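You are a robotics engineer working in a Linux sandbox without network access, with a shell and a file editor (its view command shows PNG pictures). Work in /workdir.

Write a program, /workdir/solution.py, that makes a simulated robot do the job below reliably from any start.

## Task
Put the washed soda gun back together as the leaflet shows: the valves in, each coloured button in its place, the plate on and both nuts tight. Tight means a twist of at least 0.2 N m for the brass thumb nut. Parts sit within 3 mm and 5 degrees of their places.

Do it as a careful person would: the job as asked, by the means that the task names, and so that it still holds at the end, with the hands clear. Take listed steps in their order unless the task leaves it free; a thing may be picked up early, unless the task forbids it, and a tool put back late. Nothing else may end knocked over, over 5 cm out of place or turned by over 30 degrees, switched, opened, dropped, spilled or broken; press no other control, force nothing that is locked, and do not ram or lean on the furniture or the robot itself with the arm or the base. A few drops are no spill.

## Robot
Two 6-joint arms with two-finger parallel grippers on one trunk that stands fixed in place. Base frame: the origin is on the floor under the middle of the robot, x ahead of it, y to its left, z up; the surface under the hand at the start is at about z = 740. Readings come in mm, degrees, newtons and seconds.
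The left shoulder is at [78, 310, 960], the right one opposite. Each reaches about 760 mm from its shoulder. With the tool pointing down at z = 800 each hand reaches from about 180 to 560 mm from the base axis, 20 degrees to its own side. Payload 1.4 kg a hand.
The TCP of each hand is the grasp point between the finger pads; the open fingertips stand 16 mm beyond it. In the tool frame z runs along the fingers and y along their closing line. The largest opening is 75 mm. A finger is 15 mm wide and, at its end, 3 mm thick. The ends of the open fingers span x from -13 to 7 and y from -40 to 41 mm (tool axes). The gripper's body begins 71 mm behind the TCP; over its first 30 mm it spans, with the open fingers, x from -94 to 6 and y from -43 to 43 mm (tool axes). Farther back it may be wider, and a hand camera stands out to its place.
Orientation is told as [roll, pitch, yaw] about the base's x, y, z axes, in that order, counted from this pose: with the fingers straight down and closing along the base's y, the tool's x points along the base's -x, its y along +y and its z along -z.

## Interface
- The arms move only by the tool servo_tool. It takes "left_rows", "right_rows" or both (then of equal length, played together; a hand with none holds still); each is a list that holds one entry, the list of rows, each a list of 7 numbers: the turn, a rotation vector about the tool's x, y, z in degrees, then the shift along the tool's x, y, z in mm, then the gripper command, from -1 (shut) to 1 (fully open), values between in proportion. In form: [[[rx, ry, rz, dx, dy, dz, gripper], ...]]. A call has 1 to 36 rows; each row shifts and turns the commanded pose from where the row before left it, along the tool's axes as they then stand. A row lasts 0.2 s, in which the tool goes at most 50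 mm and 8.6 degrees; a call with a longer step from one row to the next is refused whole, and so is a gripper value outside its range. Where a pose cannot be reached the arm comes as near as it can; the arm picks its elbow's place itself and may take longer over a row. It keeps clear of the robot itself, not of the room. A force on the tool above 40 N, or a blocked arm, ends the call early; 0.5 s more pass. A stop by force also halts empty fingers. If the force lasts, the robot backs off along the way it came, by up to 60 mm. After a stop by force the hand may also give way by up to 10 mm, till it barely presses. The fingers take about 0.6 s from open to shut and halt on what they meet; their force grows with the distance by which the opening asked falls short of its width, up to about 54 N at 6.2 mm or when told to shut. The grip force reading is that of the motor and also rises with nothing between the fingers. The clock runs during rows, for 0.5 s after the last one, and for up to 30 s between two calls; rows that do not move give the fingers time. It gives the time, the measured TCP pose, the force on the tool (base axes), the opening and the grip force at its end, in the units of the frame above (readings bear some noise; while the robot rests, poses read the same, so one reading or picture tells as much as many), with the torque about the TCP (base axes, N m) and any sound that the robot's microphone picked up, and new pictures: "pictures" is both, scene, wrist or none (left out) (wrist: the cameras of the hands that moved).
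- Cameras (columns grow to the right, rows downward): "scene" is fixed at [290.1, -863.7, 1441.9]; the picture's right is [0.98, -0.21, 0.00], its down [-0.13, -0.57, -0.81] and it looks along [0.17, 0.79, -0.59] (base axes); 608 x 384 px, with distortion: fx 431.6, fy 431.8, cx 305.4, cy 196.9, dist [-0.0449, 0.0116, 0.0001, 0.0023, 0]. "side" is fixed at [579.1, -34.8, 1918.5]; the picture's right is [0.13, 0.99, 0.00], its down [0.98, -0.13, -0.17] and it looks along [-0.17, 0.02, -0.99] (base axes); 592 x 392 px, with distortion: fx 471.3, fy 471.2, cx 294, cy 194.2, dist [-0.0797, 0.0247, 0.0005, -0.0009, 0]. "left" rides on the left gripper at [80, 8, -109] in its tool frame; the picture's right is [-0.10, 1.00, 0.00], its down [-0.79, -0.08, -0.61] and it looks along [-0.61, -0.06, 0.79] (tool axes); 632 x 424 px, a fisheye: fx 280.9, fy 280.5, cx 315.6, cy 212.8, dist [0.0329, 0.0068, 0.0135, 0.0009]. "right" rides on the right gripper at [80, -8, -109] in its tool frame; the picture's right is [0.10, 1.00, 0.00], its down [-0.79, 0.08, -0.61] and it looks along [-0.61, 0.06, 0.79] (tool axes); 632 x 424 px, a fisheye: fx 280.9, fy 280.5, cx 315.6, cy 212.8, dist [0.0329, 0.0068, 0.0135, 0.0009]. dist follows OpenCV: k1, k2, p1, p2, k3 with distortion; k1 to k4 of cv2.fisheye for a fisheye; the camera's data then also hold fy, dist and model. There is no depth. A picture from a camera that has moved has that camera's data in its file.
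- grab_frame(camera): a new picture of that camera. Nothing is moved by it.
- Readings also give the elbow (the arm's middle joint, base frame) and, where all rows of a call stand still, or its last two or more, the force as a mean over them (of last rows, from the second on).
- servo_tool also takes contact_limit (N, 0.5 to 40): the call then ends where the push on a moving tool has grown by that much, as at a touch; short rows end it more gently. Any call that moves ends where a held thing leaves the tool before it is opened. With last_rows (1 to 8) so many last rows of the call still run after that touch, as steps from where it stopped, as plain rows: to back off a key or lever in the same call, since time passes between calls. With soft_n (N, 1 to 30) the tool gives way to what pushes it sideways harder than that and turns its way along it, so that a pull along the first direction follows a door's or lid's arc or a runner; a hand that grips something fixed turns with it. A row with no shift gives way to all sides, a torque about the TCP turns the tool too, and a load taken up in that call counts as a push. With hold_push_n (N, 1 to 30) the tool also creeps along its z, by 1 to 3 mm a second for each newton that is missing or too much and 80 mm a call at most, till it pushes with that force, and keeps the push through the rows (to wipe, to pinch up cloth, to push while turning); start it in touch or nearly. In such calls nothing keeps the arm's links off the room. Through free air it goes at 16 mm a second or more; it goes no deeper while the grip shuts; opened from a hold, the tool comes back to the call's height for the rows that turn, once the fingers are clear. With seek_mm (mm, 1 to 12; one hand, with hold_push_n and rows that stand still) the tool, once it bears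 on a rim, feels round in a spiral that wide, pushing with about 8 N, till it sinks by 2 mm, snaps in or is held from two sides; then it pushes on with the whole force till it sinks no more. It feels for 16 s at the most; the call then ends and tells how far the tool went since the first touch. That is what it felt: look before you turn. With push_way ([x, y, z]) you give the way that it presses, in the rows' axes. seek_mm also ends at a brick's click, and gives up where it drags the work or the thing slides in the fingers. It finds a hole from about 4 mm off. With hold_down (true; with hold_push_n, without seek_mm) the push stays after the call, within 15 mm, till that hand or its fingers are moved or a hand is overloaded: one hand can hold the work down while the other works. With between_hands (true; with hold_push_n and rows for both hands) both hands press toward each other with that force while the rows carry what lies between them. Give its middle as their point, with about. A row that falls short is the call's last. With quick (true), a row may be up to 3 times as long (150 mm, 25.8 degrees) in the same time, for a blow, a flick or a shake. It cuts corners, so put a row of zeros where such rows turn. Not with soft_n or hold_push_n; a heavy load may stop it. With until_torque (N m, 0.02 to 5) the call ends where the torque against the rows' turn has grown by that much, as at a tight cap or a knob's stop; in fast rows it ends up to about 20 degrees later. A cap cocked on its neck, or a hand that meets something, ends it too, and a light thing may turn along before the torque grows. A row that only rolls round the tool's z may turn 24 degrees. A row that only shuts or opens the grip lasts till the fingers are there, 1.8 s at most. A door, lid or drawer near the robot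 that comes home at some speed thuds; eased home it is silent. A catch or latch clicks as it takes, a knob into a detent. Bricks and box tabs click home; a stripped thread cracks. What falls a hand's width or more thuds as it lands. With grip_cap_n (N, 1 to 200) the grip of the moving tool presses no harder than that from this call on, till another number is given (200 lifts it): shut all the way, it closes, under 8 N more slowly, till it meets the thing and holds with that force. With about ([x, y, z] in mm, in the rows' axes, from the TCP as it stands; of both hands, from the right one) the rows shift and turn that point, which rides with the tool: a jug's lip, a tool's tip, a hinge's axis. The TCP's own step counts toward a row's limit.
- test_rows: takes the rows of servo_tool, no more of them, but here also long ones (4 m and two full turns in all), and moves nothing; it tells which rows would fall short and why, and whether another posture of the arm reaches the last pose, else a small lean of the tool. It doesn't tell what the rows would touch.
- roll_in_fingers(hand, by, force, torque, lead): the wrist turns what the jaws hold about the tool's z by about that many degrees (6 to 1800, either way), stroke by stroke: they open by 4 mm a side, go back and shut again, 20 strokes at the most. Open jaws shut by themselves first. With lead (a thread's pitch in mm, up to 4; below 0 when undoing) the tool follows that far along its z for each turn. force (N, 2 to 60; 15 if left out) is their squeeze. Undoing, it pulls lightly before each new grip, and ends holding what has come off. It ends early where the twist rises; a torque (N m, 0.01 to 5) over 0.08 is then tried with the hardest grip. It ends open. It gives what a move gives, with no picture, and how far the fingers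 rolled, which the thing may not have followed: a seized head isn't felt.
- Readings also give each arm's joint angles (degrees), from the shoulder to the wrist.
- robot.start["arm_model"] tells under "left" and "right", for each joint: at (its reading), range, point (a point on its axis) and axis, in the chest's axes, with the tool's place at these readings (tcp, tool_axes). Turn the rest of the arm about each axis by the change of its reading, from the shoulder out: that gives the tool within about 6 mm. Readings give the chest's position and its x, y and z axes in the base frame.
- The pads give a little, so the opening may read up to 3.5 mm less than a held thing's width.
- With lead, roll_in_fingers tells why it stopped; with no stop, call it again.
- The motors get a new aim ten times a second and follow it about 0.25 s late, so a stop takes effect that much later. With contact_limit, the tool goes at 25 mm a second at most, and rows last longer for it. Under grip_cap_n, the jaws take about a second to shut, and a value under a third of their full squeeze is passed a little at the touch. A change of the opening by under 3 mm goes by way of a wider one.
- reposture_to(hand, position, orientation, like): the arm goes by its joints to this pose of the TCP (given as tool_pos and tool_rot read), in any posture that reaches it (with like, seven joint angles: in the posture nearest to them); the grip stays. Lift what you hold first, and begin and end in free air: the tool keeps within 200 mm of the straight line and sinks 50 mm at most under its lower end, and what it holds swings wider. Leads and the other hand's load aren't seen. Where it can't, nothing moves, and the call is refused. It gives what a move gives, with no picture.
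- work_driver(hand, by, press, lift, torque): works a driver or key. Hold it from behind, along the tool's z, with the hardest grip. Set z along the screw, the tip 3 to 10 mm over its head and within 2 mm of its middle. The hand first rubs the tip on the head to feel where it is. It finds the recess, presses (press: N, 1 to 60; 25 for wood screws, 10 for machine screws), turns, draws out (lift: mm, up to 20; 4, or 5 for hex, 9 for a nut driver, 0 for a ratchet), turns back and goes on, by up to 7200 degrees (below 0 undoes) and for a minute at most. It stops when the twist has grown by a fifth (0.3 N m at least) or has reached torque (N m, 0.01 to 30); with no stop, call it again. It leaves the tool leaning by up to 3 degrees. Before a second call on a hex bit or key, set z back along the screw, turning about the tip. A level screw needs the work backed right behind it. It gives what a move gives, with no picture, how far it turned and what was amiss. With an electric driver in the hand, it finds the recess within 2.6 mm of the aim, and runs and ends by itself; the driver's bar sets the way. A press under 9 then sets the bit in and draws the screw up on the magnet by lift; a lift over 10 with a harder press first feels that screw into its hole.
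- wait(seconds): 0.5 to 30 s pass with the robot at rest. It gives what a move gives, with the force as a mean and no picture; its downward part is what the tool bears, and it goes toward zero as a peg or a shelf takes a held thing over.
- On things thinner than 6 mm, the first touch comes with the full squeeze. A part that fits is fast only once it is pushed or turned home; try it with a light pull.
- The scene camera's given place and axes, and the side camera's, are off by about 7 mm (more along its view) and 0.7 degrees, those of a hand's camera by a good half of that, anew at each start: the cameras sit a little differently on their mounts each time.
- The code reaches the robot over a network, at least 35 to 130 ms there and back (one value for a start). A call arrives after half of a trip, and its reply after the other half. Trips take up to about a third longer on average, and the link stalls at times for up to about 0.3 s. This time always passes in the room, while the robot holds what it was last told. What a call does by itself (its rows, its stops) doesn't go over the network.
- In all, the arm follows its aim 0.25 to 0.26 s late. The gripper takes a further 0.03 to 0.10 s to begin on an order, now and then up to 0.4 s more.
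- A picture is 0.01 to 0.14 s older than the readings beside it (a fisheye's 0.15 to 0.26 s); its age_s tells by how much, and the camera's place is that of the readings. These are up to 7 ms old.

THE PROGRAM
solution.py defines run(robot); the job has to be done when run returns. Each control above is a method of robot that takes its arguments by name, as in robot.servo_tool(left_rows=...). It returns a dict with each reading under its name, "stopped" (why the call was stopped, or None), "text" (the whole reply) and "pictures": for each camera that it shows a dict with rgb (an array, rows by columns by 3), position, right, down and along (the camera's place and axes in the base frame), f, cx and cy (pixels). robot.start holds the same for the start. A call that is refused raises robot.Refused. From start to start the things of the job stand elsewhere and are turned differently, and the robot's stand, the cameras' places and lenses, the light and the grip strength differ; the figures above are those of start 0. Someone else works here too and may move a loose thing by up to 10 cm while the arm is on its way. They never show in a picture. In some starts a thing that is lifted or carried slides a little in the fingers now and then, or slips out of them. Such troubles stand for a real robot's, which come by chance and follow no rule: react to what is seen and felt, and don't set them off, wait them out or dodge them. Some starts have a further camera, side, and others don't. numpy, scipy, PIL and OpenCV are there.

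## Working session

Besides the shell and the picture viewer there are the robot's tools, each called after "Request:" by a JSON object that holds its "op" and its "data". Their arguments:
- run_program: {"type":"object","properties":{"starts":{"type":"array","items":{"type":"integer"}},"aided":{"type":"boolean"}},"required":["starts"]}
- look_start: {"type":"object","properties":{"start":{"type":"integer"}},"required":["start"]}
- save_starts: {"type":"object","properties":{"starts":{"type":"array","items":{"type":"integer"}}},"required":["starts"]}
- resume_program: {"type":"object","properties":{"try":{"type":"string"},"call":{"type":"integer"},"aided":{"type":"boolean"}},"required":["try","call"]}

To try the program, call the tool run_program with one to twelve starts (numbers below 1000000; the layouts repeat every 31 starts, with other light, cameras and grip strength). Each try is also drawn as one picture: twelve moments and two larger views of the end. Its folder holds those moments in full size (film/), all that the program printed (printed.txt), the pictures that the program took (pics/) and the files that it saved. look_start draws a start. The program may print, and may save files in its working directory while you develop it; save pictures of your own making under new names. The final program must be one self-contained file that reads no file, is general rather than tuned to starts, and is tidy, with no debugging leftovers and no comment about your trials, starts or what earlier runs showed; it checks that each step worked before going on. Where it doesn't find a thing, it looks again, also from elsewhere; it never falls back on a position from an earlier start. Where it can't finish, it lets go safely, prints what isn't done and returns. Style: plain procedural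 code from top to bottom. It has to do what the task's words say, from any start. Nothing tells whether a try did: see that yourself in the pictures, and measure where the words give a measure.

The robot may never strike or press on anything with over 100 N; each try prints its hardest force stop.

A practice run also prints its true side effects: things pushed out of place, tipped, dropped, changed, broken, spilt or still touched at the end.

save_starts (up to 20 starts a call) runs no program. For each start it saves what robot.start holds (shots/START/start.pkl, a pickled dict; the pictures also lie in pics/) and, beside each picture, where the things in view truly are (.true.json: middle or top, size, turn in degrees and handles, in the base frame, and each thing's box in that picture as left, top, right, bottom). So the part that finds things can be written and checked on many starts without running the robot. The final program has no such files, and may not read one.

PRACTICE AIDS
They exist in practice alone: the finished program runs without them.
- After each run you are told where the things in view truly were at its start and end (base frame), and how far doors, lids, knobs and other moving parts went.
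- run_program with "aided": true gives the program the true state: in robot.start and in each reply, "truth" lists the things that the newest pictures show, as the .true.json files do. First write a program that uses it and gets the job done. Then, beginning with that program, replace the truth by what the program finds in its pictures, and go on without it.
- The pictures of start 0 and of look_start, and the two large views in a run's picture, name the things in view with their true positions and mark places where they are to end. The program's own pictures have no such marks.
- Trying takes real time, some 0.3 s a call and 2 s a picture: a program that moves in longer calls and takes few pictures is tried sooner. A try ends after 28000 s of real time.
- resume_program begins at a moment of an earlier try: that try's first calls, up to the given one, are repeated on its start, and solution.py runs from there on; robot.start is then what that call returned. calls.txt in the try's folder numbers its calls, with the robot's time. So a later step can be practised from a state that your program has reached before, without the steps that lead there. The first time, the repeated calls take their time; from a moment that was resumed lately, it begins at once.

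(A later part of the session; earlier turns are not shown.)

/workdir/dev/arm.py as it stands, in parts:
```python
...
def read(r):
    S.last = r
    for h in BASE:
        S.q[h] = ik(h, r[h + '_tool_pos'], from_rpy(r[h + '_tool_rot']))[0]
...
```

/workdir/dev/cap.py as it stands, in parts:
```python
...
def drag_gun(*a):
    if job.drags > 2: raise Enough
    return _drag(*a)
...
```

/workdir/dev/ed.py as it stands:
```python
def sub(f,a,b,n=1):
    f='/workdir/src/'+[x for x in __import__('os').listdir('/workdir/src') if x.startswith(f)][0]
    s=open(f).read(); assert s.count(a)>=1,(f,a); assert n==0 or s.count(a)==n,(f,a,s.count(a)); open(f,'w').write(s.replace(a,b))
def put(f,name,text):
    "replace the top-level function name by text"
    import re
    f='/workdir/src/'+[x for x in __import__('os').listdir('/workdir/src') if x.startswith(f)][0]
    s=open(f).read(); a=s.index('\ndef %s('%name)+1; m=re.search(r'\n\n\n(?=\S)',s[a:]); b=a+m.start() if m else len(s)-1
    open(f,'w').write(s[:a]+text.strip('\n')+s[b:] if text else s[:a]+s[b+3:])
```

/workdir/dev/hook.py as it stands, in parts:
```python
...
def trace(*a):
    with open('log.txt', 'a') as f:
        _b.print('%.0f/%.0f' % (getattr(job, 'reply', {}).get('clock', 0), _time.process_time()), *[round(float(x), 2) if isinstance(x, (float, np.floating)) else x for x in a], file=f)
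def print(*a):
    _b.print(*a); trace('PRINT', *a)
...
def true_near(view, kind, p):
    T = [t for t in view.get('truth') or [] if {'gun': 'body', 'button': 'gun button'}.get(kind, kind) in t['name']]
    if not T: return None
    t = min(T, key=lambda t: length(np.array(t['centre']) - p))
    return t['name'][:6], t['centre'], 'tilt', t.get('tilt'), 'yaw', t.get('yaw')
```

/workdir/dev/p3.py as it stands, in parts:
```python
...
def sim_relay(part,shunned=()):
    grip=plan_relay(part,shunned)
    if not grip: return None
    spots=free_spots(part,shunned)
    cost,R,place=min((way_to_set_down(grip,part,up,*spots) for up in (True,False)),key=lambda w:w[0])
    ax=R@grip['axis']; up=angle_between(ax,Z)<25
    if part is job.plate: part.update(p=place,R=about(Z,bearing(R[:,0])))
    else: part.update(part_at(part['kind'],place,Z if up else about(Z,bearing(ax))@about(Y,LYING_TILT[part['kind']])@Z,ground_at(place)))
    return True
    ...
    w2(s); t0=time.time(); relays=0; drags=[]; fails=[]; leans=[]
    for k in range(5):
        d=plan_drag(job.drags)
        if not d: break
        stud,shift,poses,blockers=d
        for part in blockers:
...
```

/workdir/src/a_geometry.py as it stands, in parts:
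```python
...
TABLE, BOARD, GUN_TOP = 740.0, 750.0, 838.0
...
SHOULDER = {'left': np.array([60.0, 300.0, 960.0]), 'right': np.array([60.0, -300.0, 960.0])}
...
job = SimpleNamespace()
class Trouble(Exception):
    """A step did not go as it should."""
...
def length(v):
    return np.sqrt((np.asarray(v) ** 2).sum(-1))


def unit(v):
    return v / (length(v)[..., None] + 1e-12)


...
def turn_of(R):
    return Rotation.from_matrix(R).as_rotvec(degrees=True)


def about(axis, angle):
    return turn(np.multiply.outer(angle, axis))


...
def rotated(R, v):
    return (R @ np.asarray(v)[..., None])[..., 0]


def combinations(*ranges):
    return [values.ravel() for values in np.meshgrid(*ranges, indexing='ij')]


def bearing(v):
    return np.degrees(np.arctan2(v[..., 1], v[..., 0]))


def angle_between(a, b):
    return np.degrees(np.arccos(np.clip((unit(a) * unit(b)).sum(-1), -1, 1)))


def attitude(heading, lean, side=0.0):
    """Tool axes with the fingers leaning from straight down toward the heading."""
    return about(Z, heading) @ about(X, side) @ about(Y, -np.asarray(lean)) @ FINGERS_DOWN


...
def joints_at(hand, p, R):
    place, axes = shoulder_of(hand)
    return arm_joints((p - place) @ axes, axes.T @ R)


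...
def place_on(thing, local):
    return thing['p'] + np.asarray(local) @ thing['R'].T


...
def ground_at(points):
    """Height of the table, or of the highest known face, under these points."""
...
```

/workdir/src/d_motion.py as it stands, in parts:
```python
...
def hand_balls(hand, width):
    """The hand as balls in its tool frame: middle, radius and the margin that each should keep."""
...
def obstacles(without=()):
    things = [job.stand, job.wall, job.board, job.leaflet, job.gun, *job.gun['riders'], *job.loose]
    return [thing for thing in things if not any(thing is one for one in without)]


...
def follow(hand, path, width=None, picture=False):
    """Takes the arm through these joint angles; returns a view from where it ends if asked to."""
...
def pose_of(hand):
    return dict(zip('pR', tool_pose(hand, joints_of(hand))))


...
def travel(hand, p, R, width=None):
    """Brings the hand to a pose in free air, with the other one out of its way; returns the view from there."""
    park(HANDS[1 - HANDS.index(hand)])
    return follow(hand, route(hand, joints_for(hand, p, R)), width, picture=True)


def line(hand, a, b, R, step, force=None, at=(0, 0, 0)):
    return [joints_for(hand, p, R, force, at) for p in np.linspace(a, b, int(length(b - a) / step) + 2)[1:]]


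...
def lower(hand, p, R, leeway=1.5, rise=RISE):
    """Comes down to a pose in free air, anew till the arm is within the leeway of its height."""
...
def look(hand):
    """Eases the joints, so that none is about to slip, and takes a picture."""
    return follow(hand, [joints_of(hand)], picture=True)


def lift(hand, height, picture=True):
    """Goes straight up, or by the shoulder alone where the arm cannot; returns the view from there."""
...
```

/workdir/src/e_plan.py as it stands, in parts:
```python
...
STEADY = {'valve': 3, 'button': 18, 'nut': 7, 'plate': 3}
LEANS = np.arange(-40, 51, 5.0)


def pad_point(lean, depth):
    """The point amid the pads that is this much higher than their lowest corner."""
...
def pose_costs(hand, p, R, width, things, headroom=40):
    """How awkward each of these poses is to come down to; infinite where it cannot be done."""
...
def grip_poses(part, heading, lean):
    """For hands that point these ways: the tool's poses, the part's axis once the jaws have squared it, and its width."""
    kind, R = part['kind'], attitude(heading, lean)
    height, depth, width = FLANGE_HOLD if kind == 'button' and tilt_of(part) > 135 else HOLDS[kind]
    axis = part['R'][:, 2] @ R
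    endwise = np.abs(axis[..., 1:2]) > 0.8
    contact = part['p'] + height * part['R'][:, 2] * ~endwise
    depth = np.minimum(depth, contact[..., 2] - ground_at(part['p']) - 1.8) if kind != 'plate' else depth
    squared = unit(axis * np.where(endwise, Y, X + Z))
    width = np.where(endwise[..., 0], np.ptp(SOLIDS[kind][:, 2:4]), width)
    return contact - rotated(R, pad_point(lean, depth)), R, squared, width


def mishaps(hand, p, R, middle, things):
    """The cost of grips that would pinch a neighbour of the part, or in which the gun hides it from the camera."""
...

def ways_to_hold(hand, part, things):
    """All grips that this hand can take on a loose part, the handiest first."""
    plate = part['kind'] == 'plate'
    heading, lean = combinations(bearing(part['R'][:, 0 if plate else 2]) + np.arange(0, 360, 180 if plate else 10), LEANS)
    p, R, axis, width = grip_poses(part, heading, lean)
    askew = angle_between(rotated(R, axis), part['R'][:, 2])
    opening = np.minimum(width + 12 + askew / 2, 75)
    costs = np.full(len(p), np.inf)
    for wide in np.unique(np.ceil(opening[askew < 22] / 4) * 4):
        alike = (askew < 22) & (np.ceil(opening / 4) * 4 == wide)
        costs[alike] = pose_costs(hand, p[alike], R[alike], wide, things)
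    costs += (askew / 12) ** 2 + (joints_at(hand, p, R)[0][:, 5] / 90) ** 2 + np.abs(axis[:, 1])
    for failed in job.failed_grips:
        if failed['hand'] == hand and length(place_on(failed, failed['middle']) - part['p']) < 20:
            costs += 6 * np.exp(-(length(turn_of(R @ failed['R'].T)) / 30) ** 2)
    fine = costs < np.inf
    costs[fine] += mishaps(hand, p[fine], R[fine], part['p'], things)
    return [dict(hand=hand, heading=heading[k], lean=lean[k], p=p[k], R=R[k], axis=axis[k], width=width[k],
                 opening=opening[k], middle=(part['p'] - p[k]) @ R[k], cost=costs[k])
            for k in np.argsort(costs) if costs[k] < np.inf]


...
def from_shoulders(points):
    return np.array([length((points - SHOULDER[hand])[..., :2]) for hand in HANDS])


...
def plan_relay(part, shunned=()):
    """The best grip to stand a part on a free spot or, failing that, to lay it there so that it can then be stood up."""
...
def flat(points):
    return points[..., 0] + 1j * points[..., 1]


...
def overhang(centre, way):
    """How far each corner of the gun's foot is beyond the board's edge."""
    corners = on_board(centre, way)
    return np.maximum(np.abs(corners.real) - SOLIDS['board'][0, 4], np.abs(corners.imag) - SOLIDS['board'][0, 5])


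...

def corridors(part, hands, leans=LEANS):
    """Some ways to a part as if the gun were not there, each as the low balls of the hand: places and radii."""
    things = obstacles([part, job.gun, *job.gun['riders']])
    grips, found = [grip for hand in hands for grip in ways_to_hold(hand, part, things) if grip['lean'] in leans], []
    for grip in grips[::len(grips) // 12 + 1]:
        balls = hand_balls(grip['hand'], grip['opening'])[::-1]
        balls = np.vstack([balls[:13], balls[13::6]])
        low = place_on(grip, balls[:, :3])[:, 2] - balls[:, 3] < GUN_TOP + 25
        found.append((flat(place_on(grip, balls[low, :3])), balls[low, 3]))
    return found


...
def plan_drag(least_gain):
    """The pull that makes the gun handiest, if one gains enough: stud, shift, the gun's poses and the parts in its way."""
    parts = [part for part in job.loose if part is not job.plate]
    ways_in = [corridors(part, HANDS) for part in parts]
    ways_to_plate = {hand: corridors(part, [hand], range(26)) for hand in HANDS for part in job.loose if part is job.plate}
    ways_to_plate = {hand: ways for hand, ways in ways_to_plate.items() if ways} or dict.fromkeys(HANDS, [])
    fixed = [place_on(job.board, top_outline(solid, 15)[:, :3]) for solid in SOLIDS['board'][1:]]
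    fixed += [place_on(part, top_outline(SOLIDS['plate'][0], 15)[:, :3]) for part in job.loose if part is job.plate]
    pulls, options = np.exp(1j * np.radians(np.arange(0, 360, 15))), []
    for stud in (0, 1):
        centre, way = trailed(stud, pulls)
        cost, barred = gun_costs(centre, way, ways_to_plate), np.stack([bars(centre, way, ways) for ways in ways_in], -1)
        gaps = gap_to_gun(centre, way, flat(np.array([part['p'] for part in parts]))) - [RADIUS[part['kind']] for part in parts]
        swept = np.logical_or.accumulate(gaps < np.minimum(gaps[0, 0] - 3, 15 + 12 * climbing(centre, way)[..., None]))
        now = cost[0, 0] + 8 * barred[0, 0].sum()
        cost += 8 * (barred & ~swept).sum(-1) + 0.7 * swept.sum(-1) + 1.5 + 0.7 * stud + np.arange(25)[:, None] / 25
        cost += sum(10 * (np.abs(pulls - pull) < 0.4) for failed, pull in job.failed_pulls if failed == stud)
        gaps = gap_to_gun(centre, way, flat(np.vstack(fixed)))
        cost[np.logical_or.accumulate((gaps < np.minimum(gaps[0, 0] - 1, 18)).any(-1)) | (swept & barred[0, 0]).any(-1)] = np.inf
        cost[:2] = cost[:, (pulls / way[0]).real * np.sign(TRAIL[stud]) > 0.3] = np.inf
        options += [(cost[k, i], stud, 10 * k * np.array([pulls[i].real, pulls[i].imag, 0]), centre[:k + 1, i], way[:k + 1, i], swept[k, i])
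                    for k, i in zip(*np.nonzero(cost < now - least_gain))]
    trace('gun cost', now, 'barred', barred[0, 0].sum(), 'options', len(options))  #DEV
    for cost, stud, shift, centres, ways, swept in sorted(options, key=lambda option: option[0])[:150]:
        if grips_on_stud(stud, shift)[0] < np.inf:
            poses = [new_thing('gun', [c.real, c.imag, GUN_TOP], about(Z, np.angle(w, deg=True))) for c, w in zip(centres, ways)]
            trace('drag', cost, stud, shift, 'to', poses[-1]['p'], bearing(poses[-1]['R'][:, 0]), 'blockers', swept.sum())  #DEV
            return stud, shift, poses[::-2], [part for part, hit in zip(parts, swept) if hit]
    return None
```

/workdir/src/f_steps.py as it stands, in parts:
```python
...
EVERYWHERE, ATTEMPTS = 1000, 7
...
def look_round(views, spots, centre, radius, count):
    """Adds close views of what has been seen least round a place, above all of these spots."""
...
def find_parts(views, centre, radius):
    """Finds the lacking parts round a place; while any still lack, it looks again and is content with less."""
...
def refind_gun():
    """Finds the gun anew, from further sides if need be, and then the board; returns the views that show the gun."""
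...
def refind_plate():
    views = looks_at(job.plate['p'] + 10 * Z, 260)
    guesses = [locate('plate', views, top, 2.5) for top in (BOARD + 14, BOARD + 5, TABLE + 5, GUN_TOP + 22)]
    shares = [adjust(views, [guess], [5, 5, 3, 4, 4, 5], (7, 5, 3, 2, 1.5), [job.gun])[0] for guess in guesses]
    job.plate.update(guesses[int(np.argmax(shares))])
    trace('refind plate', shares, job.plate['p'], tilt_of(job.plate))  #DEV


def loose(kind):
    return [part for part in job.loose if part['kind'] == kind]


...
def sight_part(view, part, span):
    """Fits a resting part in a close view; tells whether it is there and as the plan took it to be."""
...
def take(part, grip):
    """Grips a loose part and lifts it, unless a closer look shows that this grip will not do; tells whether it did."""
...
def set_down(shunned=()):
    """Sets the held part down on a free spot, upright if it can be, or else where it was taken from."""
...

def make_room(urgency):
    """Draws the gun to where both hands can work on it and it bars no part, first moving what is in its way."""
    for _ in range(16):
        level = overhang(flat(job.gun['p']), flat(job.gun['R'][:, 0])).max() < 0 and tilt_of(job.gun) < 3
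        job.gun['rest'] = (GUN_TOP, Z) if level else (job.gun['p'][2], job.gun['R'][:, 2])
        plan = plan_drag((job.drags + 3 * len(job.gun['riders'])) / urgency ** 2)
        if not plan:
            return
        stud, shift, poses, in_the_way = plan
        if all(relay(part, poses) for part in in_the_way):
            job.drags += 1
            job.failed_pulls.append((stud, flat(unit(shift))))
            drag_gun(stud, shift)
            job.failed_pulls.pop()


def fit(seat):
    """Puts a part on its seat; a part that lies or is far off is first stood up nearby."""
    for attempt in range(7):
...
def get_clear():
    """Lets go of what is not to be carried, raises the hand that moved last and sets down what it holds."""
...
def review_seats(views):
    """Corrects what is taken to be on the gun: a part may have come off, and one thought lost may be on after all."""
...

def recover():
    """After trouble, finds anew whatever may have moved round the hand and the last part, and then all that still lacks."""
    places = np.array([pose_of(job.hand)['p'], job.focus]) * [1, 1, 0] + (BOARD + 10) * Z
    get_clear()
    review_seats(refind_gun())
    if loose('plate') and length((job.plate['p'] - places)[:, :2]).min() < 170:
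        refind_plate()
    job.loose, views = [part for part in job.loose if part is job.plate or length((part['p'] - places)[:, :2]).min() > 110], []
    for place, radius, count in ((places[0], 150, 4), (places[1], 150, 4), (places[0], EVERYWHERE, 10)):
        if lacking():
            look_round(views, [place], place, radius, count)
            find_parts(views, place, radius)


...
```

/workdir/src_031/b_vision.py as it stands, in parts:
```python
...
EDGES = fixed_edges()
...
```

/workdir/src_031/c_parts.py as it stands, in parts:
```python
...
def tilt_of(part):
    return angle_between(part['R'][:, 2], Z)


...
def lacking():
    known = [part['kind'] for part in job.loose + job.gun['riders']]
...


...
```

View /workdir/v/a.png

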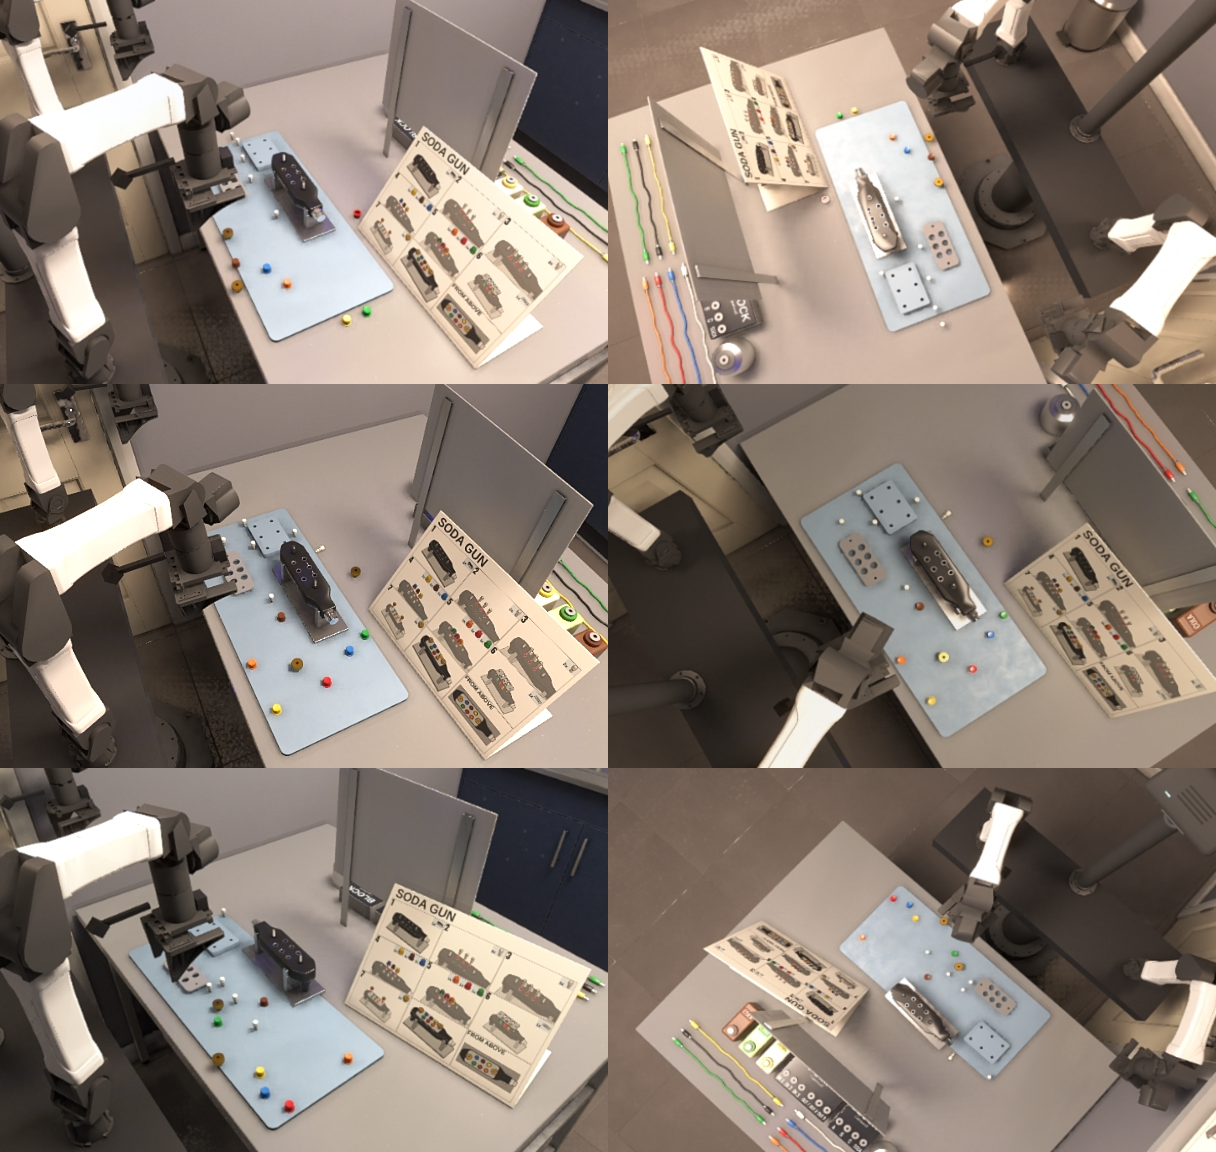

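```bash
cd /workdir/dev; python - <<'EOF'
from ed import *
sub('e',"contact = part['p'] + height * part['R'][:, 2] * ~endwise","contact = part['p'] + height * part['R'][:, 2] * (1 - axis[..., 1:2] ** 2)")
put('e','ways_to_hold','''
def listed(hand, part, costs, **fields):
    """The ways to a part that can be taken, each as a dict, the handiest first; those like one that has failed come later."""
    for failed in job.failed_grips:
        if failed['hand'] == hand and length(place_on(failed, failed['middle']) - part['p']) < 20:
            costs = costs + 6 * np.exp(-(length(turn_of(fields['R'] @ failed['R'].T)) / 30) ** 2)
    fields.update(cost=costs, middle=rotated(fields['R'].swapaxes(1, 2), part['p'] - fields['p']))
    return [dict({name: values[k] for name, values in fields.items()}, hand=hand) for k in np.argsort(costs) if costs[k] < np.inf]


def ways_to_hold(hand, part, things):
    """All grips that this hand can take on a loose part."""
    plate = part['kind'] == 'plate'
    heading, lean = combinations(bearing(part['R'][:, 0 if plate else 2]) + np.arange(0, 360, 180 if plate else 10), LEANS)
    p, R, axis, width = grip_poses(part, heading, lean)
    askew = angle_between(rotated(R, axis), part['R'][:, 2])
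    opening = np.minimum(width + 12 + askew / 2, 75)
    costs = (askew / 12) ** 2 + (joints_at(hand, p, R)[0][:, 5] / 90) ** 2 + np.abs(axis[:, 1])
    for wide in np.unique(np.ceil(opening / 4) * 4):
        alike = np.ceil(opening / 4) * 4 == wide
        costs[alike] += pose_costs(hand, p[alike], R[alike], wide, things)
    fine = costs < np.inf
    costs[fine] += mishaps(hand, p[fine], R[fine], part['p'], things)
    return listed(hand, part, costs, p=p, R=R, heading=heading, lean=lean, axis=axis, width=width, opening=opening)


def ways_to_rake(hand, part, things):
    """Ways to lay the shut fingers over a small part's far edge; rolled, so that the camera is aside, the hand reaches farther."""
    points = place_on(part, EDGES[part['kind']][:, :3])
    heading, lean, roll = combinations(bearing(part['p'] - SHOULDER[hand]) + np.arange(-20, 21, 10), (45, 50, 55, 60), (-90, 90))
    R, outward = attitude(heading, lean) @ about(Z, roll), about(Z, heading) @ X
    tips = part['p'] + outward * (((points - part['p']) @ outward.T).max(0) + 6)[:, None]
    tips[:, 2] = max(points[:, 2].max() - 12, ground_at(part['p']) + 3)
    p = tips - R @ [-2, 0, 16.5]
    costs = pose_costs(hand, p, R, 0, things) + pose_costs(hand, p - RAKE * outward + 10 * Z, R, 0, things)
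    return listed(hand, part, costs, p=p, R=R, lean=lean, outward=outward, opening=0 * lean)
''')
sub('e',"LEANS = np.arange(-40, 51, 5.0)\n","LEANS = np.arange(-40, 51, 5.0)\n# How far a part that cannot be gripped is raked in at a time.\nRAKE = 45.0\n")
put('e','corridors','''
def corridors(grips):
    """Some of the handier of these ways to a part, each as the low balls of the hand: places and radii."""
    grips, found = [grip for grip in grips if grip['cost'] < min(one['cost'] for one in grips) + 6], []
    for grip in grips[::len(grips) // 12 + 1]:
        balls = hand_balls(grip['hand'], grip['opening'])[::-1]
        balls = np.vstack([balls[:13], balls[13::6]])
        low = place_on(grip, balls[:, :3])[:, 2] - balls[:, 3] < GUN_TOP + 25
        found.append((flat(place_on(grip, balls[low, :3])), balls[low, 3]))
    return found


def without_gun(ways_to, part, hands):
    things = obstacles([part, job.gun, *job.gun['riders']])
    return [way for hand in hands for way in ways_to(hand, part, things)]
''')
sub('e',"""    ways_in = [corridors(part, HANDS) for part in parts]
    ways_to_plate = {hand: corridors(part, [hand], range(26)) for hand in HANDS for part in job.loose if part is job.plate}
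""","""    ways_in = [corridors(without_gun(ways_to_hold, part, HANDS) or without_gun(ways_to_rake, part, HANDS)) for part in parts]
    ways_to_plate = {hand: corridors([grip for grip in without_gun(ways_to_hold, part, [hand]) if 0 <= grip['lean'] <= 25])
                     for hand in HANDS for part in job.loose if part is job.plate}
""")
sub('e',"    grips, found = [grip for grip in grips if grip['cost'] < min(one['cost'] for one in grips) + 6], []\n","    least = min((grip['cost'] for grip in grips), default=0)\n    grips, found = [grip for grip in grips if grip['cost'] < least + 6], []\n")
put('f','relay','''
def rake(part):
    """Draws a part toward the robot under the shut fingers and finds it anew; tells whether there was a way to."""
    ways = [way for hand in HANDS for way in ways_to_rake(hand, part, obstacles([part])) if part is not job.plate]
    if not ways:
        return False
    way, job.focus = min(ways, key=lambda way: way['cost']), part['p']
    hand, R = way['hand'], way['R']
    trace('RAKE', part['kind'], part['p'], tilt_of(part), hand, way['lean'], way['cost'], joints_at(hand, way['p'], R))  #DEV
    job.failed_grips.append(way)
    if not sight_part(travel(hand, way['p'] + 45 * Z, R, 2), part, 12):
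        raise Trouble('a %s is not where it was' % part['kind'])
    p = part['p'] - R @ way['middle']
    lower(hand, p + 20 * Z, R, 3, 20)
    trace('before rake', true_near(look(hand), part['kind'], part['p']))  #DEV
    p = p + job.lag[hand]
    follow(hand, line(hand, p + 20 * Z, p, R, 4) + line(hand, p, p - RAKE * way['outward'], R, 3))
    trace('after rake', true_near(look(hand), part['kind'], part['p']))  #DEV
    lift(hand, 35, False)
    refind_parts([part['p']])
    return True


def relay(part, shunned=()):
    """Brings a part to where it is handier; tells whether it got there."""
    grip, job.focus = plan_relay(part, shunned), part['p']
    if not grip and not rake(part):
        raise Trouble('a %s is out of reach' % part['kind'])
    grip and trace('RELAY', part['kind'], part['p'], tilt_of(part), grip['hand'], grip['heading'], grip['lean'], grip['cost'])  #DEV
    if not grip or not take(part, grip):
        return False
    set_down(shunned)
    return True
''')
put('f','make_room','''
def make_room(urgency):
    """Draws the gun to where both hands can work on it and it bars no part, and rakes in the parts that are too far off."""
    for _ in range(16):
        level = overhang(flat(job.gun['p']), flat(job.gun['R'][:, 0])).max() < 0 and tilt_of(job.gun) < 3
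        job.gun['rest'] = (GUN_TOP, Z) if level else (job.gun['p'][2], job.gun['R'][:, 2])
        plan = plan_drag((job.drags + 3 * len(job.gun['riders'])) / urgency ** 2)
        if not plan:
            if any(rake(part) for part in job.loose if from_shoulders(part['p']).min() > 600 and not plan_relay(part)):
                continue
            return
        stud, shift, poses, in_the_way = plan
        if all(relay(part, poses) for part in in_the_way):
            job.drags += 1
            job.failed_pulls.append((stud, flat(unit(shift))))
            drag_gun(stud, shift)
            job.failed_pulls.pop()
''')
put('f','recover','''
def recover():
    """After trouble, finds anew whatever may have moved round the hand and the last part, and then all that still lacks."""
    places = np.array([pose_of(job.hand)['p'], job.focus])
    get_clear()
    review_seats(refind_gun())
    if loose('plate') and length((job.plate['p'] - places)[:, :2]).min() < 170:
        refind_plate()
    refind_parts(places)
''')
sub('f','''def loose(kind):
''','''def refind_parts(places):
    """Finds anew the small parts round these places, and then all that still lack."""
    places, views = np.array(places) * [1, 1, 0] + (BOARD + 10) * Z, []
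    job.loose = [part for part in job.loose if part is job.plate or length((part['p'] - places)[:, :2]).min() > 110]
    for place, radius, count in [(place, 150, 4) for place in places] + [(places[0], EVERYWHERE, 10)]:
        if lacking():
            look_round(views, [place], place, radius, count)
            find_parts(views, place, radius)


def loose(kind):
''')
s=open('p3.py').read()
s=s.replace("""    for k in range(5):
        d=plan_drag(job.drags)
        if not d: break
""","""    for k in range(8):
        d=plan_drag(job.drags)
        if not d:
            far=[(part,min(W,key=lambda w:w['cost'])) for part in job.loose if from_shoulders(part['p']).min() > 600 and not plan_relay(part) for W in [[w for h in HANDS for w in ways_to_rake(h,part,obstacles([part]))]] if W]
            if not far: break
            part,w=far[0]; drags.append(('rake',w['hand'],int(w['lean']),round(w['cost'],1))); part['p']=part['p']-20*w['outward']; continue
""").replace("if not grip: return None","if not grip: return None\n    if grip['cost']>4: print('  costly relay',part['kind'],part['p'].round(),round(tilt_of(part)),grip['hand'],round(grip['heading']),grip['lean'],round(grip['cost'],1))")
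open('p3.py','w').write(s)
EOF
(python p3.py 4 21 0 3 13 25 > /tmp/pa.txt 2>&1 & python p3.py 27 26 28 19 8 24 > /tmp/pb.txt 2>&1; wait; cat /tmp/pa.txt /tmp/pb.txt| sed 's/np.float64//g'); cat cap.py; cat hook.py
```

```text
4 16s drags [(1, 220, 3), ('rake', 'right', 50, (0.4))] gun [419.  -8.] -159 relays 5 r15 l15 l15 l15 l15 r15 r15 r10 r15 r15 l15 l20 r25 l15 
  costly relay nut [660. -25. 751.] 0 right 0 45.0 5.4
21 35s drags [(1, 140, 4), ('rake', 'right', 55, (2.4)), ('rake', 'right', 45, (3.0)), ('rake', 'left', 60, (3.3)), ('rake', 'left', 45, (14.2)), (1, 50, 1), ('rake', 'left', 45, (0.6))] gun [ 483. -172.] -116 relays 13 r25 r25 r25 r25 r25 r20 r10 r10 r15 r20 r30 r20 r15 r10 FAIL ('valve', [657.0, 76.0, 746.0], 83, 71)
0 22s drags [(1, 100, 2)] gun [430.  31.] -120 relays 4 l15 r20 l15 l15 l20 r15 l25 l15 l15 l15 r15 r15 l0 l20 l15 
3 23s drags [(1, 180, 4), (0, 110, 2)] gun [423. -12.] -92 relays 10 l15 l15 l20 l15 l30 l15 r15 r15 l20 r20 r15 r10 l15 l15 r15 
13 35s drags [(1, 199, 3)] gun [ 458. -199.] -113 relays 12 r20 r10 r10 r10 r10 r10 r15 r10 r10 r20 r10 r10 r20 r15 r10 
  costly relay valve [609. 339. 752.] 44 left 114 -35.0 13.5
25 11s drags [(0, 230, 2), (0, 40, 0)] gun [429. -25.] -1 relays 5 l15 l15 l20 l15 l20 l20 l15 r15 r15 r15 r20 r30 l20 r10 r20 
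27 23s drags [(0, 170, 3)] gun [ 467. -160.] 49 relays 7 r30 r10 r15 r10 r10 r15 r10 r10 r15 r10 r10 r15 r15 r10 r20 
26 16s drags [(1, 100, 1)] gun [442.  32.] -121 relays 8 l15 l15 l15 l20 r20 l15 l15 r20 r15 r25 r25 l15 l-5!7 r30 r15 
  costly relay valve [503. 355. 746.] 83 left 62 40.0 18.0
28 12s drags [(0, 40, 0)] gun [460.  50.] -81 relays 1 l15 l15 l20 l20 r30 l15 l15 l20 l20 r25 r20 l30 l15 r30 r20 
19 23s drags [(0, 80, 2), (0, 240, 5), (0, 170, 1)] gun [425. -29.] 3 relays 8 r10 l15 r15 l15 l20 l25 l15 r15 r15 l15 r15 l20 l20 r10 r20 
8 20s drags [(1, 140, 2)] gun [449. -53.] -127 relays 4 l25 l25 l25 r15 l20 l25 r15 r15 r15 r15 r20 l20 r30 r20 r15 
24 25s drags [(0, 170, 3)] gun [430.  34.] -10 relays 5 l10 l15 l15 r30 l30 l30!16 r15 r20 l15 r15 r20 l15 l15 r15 r25 

class Enough(Exception): pass
def fit(seat): raise Enough
_drag = drag_gun
def drag_gun(*a):
    if job.drags > 2: raise Enough
    return _drag(*a)
_run = run
def run(robot):
    try: _run(robot)
    except Enough: print('capped', len(job.gun['riders']))


# ---- development hooks
import pickle as _pickle, builtins as _b, time as _time, os as _os, sys as _sys
np.set_printoptions(precision=2, suppress=True, linewidth=200)
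cv2.setNumThreads(1)
_n = [0]
def trace(*a):
    with open('log.txt', 'a') as f:
        _b.print('%.0f/%.0f' % (getattr(job, 'reply', {}).get('clock', 0), _time.process_time()), *[round(float(x), 2) if isinstance(x, (float, np.floating)) else x for x in a], file=f)
def print(*a):
    _b.print(*a); trace('PRINT', *a)
_calls = [0]
def said(hand, goal, rows, stopped):
    r = job.reply; _calls[0] += 1
    p = tool_pose(hand, joints_of(hand))[0]
    trace('  .', _calls[0], hand[0], rows, p.round(1), 'off', (p - tool_pose(hand, goal)[0]).round(1), 'F', r[hand + '_contact_force'], 'Mz', r[hand + '_moment'][2], 'w', r[hand + '_width'], stopped or '',
          *[(k, r[k]) for k in r if not k.startswith(('left_', 'right_', 'chest', 'stopped', 'text', 'clock', 'truth', 'pictures')) and 'joints allow' not in k])
_new_view = new_view
def _bare(t): return t and {k: ([_bare(r) for r in v] if k == 'riders' else v) for k, v in t.items() if k != 'views'}
def new_view(hand, reply):
    v = _new_view(hand, reply); _n[0] += 1; v['n'] = _n[0]; v['truth'] = reply.get('truth')
    _os.makedirs('views', exist_ok=True)
    state = {k: getattr(job, k, None) for k in ('errors', 'mount', 'board', 'plate', 'gun', 'leaflet', 'wall', 'drags', 'loose', 'held', 'grip', 'lag', 'command', 'width')}
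    state['call'] = _calls[0]
    _pickle.dump((dict(v, rgb=cv2.imencode('.png', v['rgb'], [cv2.IMWRITE_PNG_COMPRESSION, 1])[1]), state), open('views/%03d.pkl' % _n[0], 'wb'))
    trace('  view', _n[0])
    return v
def true_near(view, kind, p):
    T = [t for t in view.get('truth') or [] if {'gun': 'body', 'button': 'gun button'}.get(kind, kind) in t['name']]
    if not T: return None
    t = min(T, key=lambda t: length(np.array(t['centre']) - p))
    return t['name'][:6], t['centre'], 'tilt', t.get('tilt'), 'yaw', t.get('yaw')
```

```bash
cd /workdir; ls; wc -l src/*.py; cat build.sh
```

```text
__pycache__
build.sh
dev
lg
lst.py
mont.py
pics
runs
shots
solution.py
src
src_031
start0
v
   251 src/a_geometry.py
   304 src/b_vision.py
   218 src/c_parts.py
   213 src/d_motion.py
   318 src/e_plan.py
   744 src/f_steps.py
  2048 total
#!/bin/bash
# build.sh [final | extra dev files...]
cd /workdir
if [ "$1" = final ]; then cat src/[a-f]_*.py | grep -v '#DEV$' > solution.py
else cat src/[a-f]_*.py dev/hook.py "$@" > solution.py; fi
python -c "import ast;ast.parse(open('solution.py').read())" && wc -l solution.py
```

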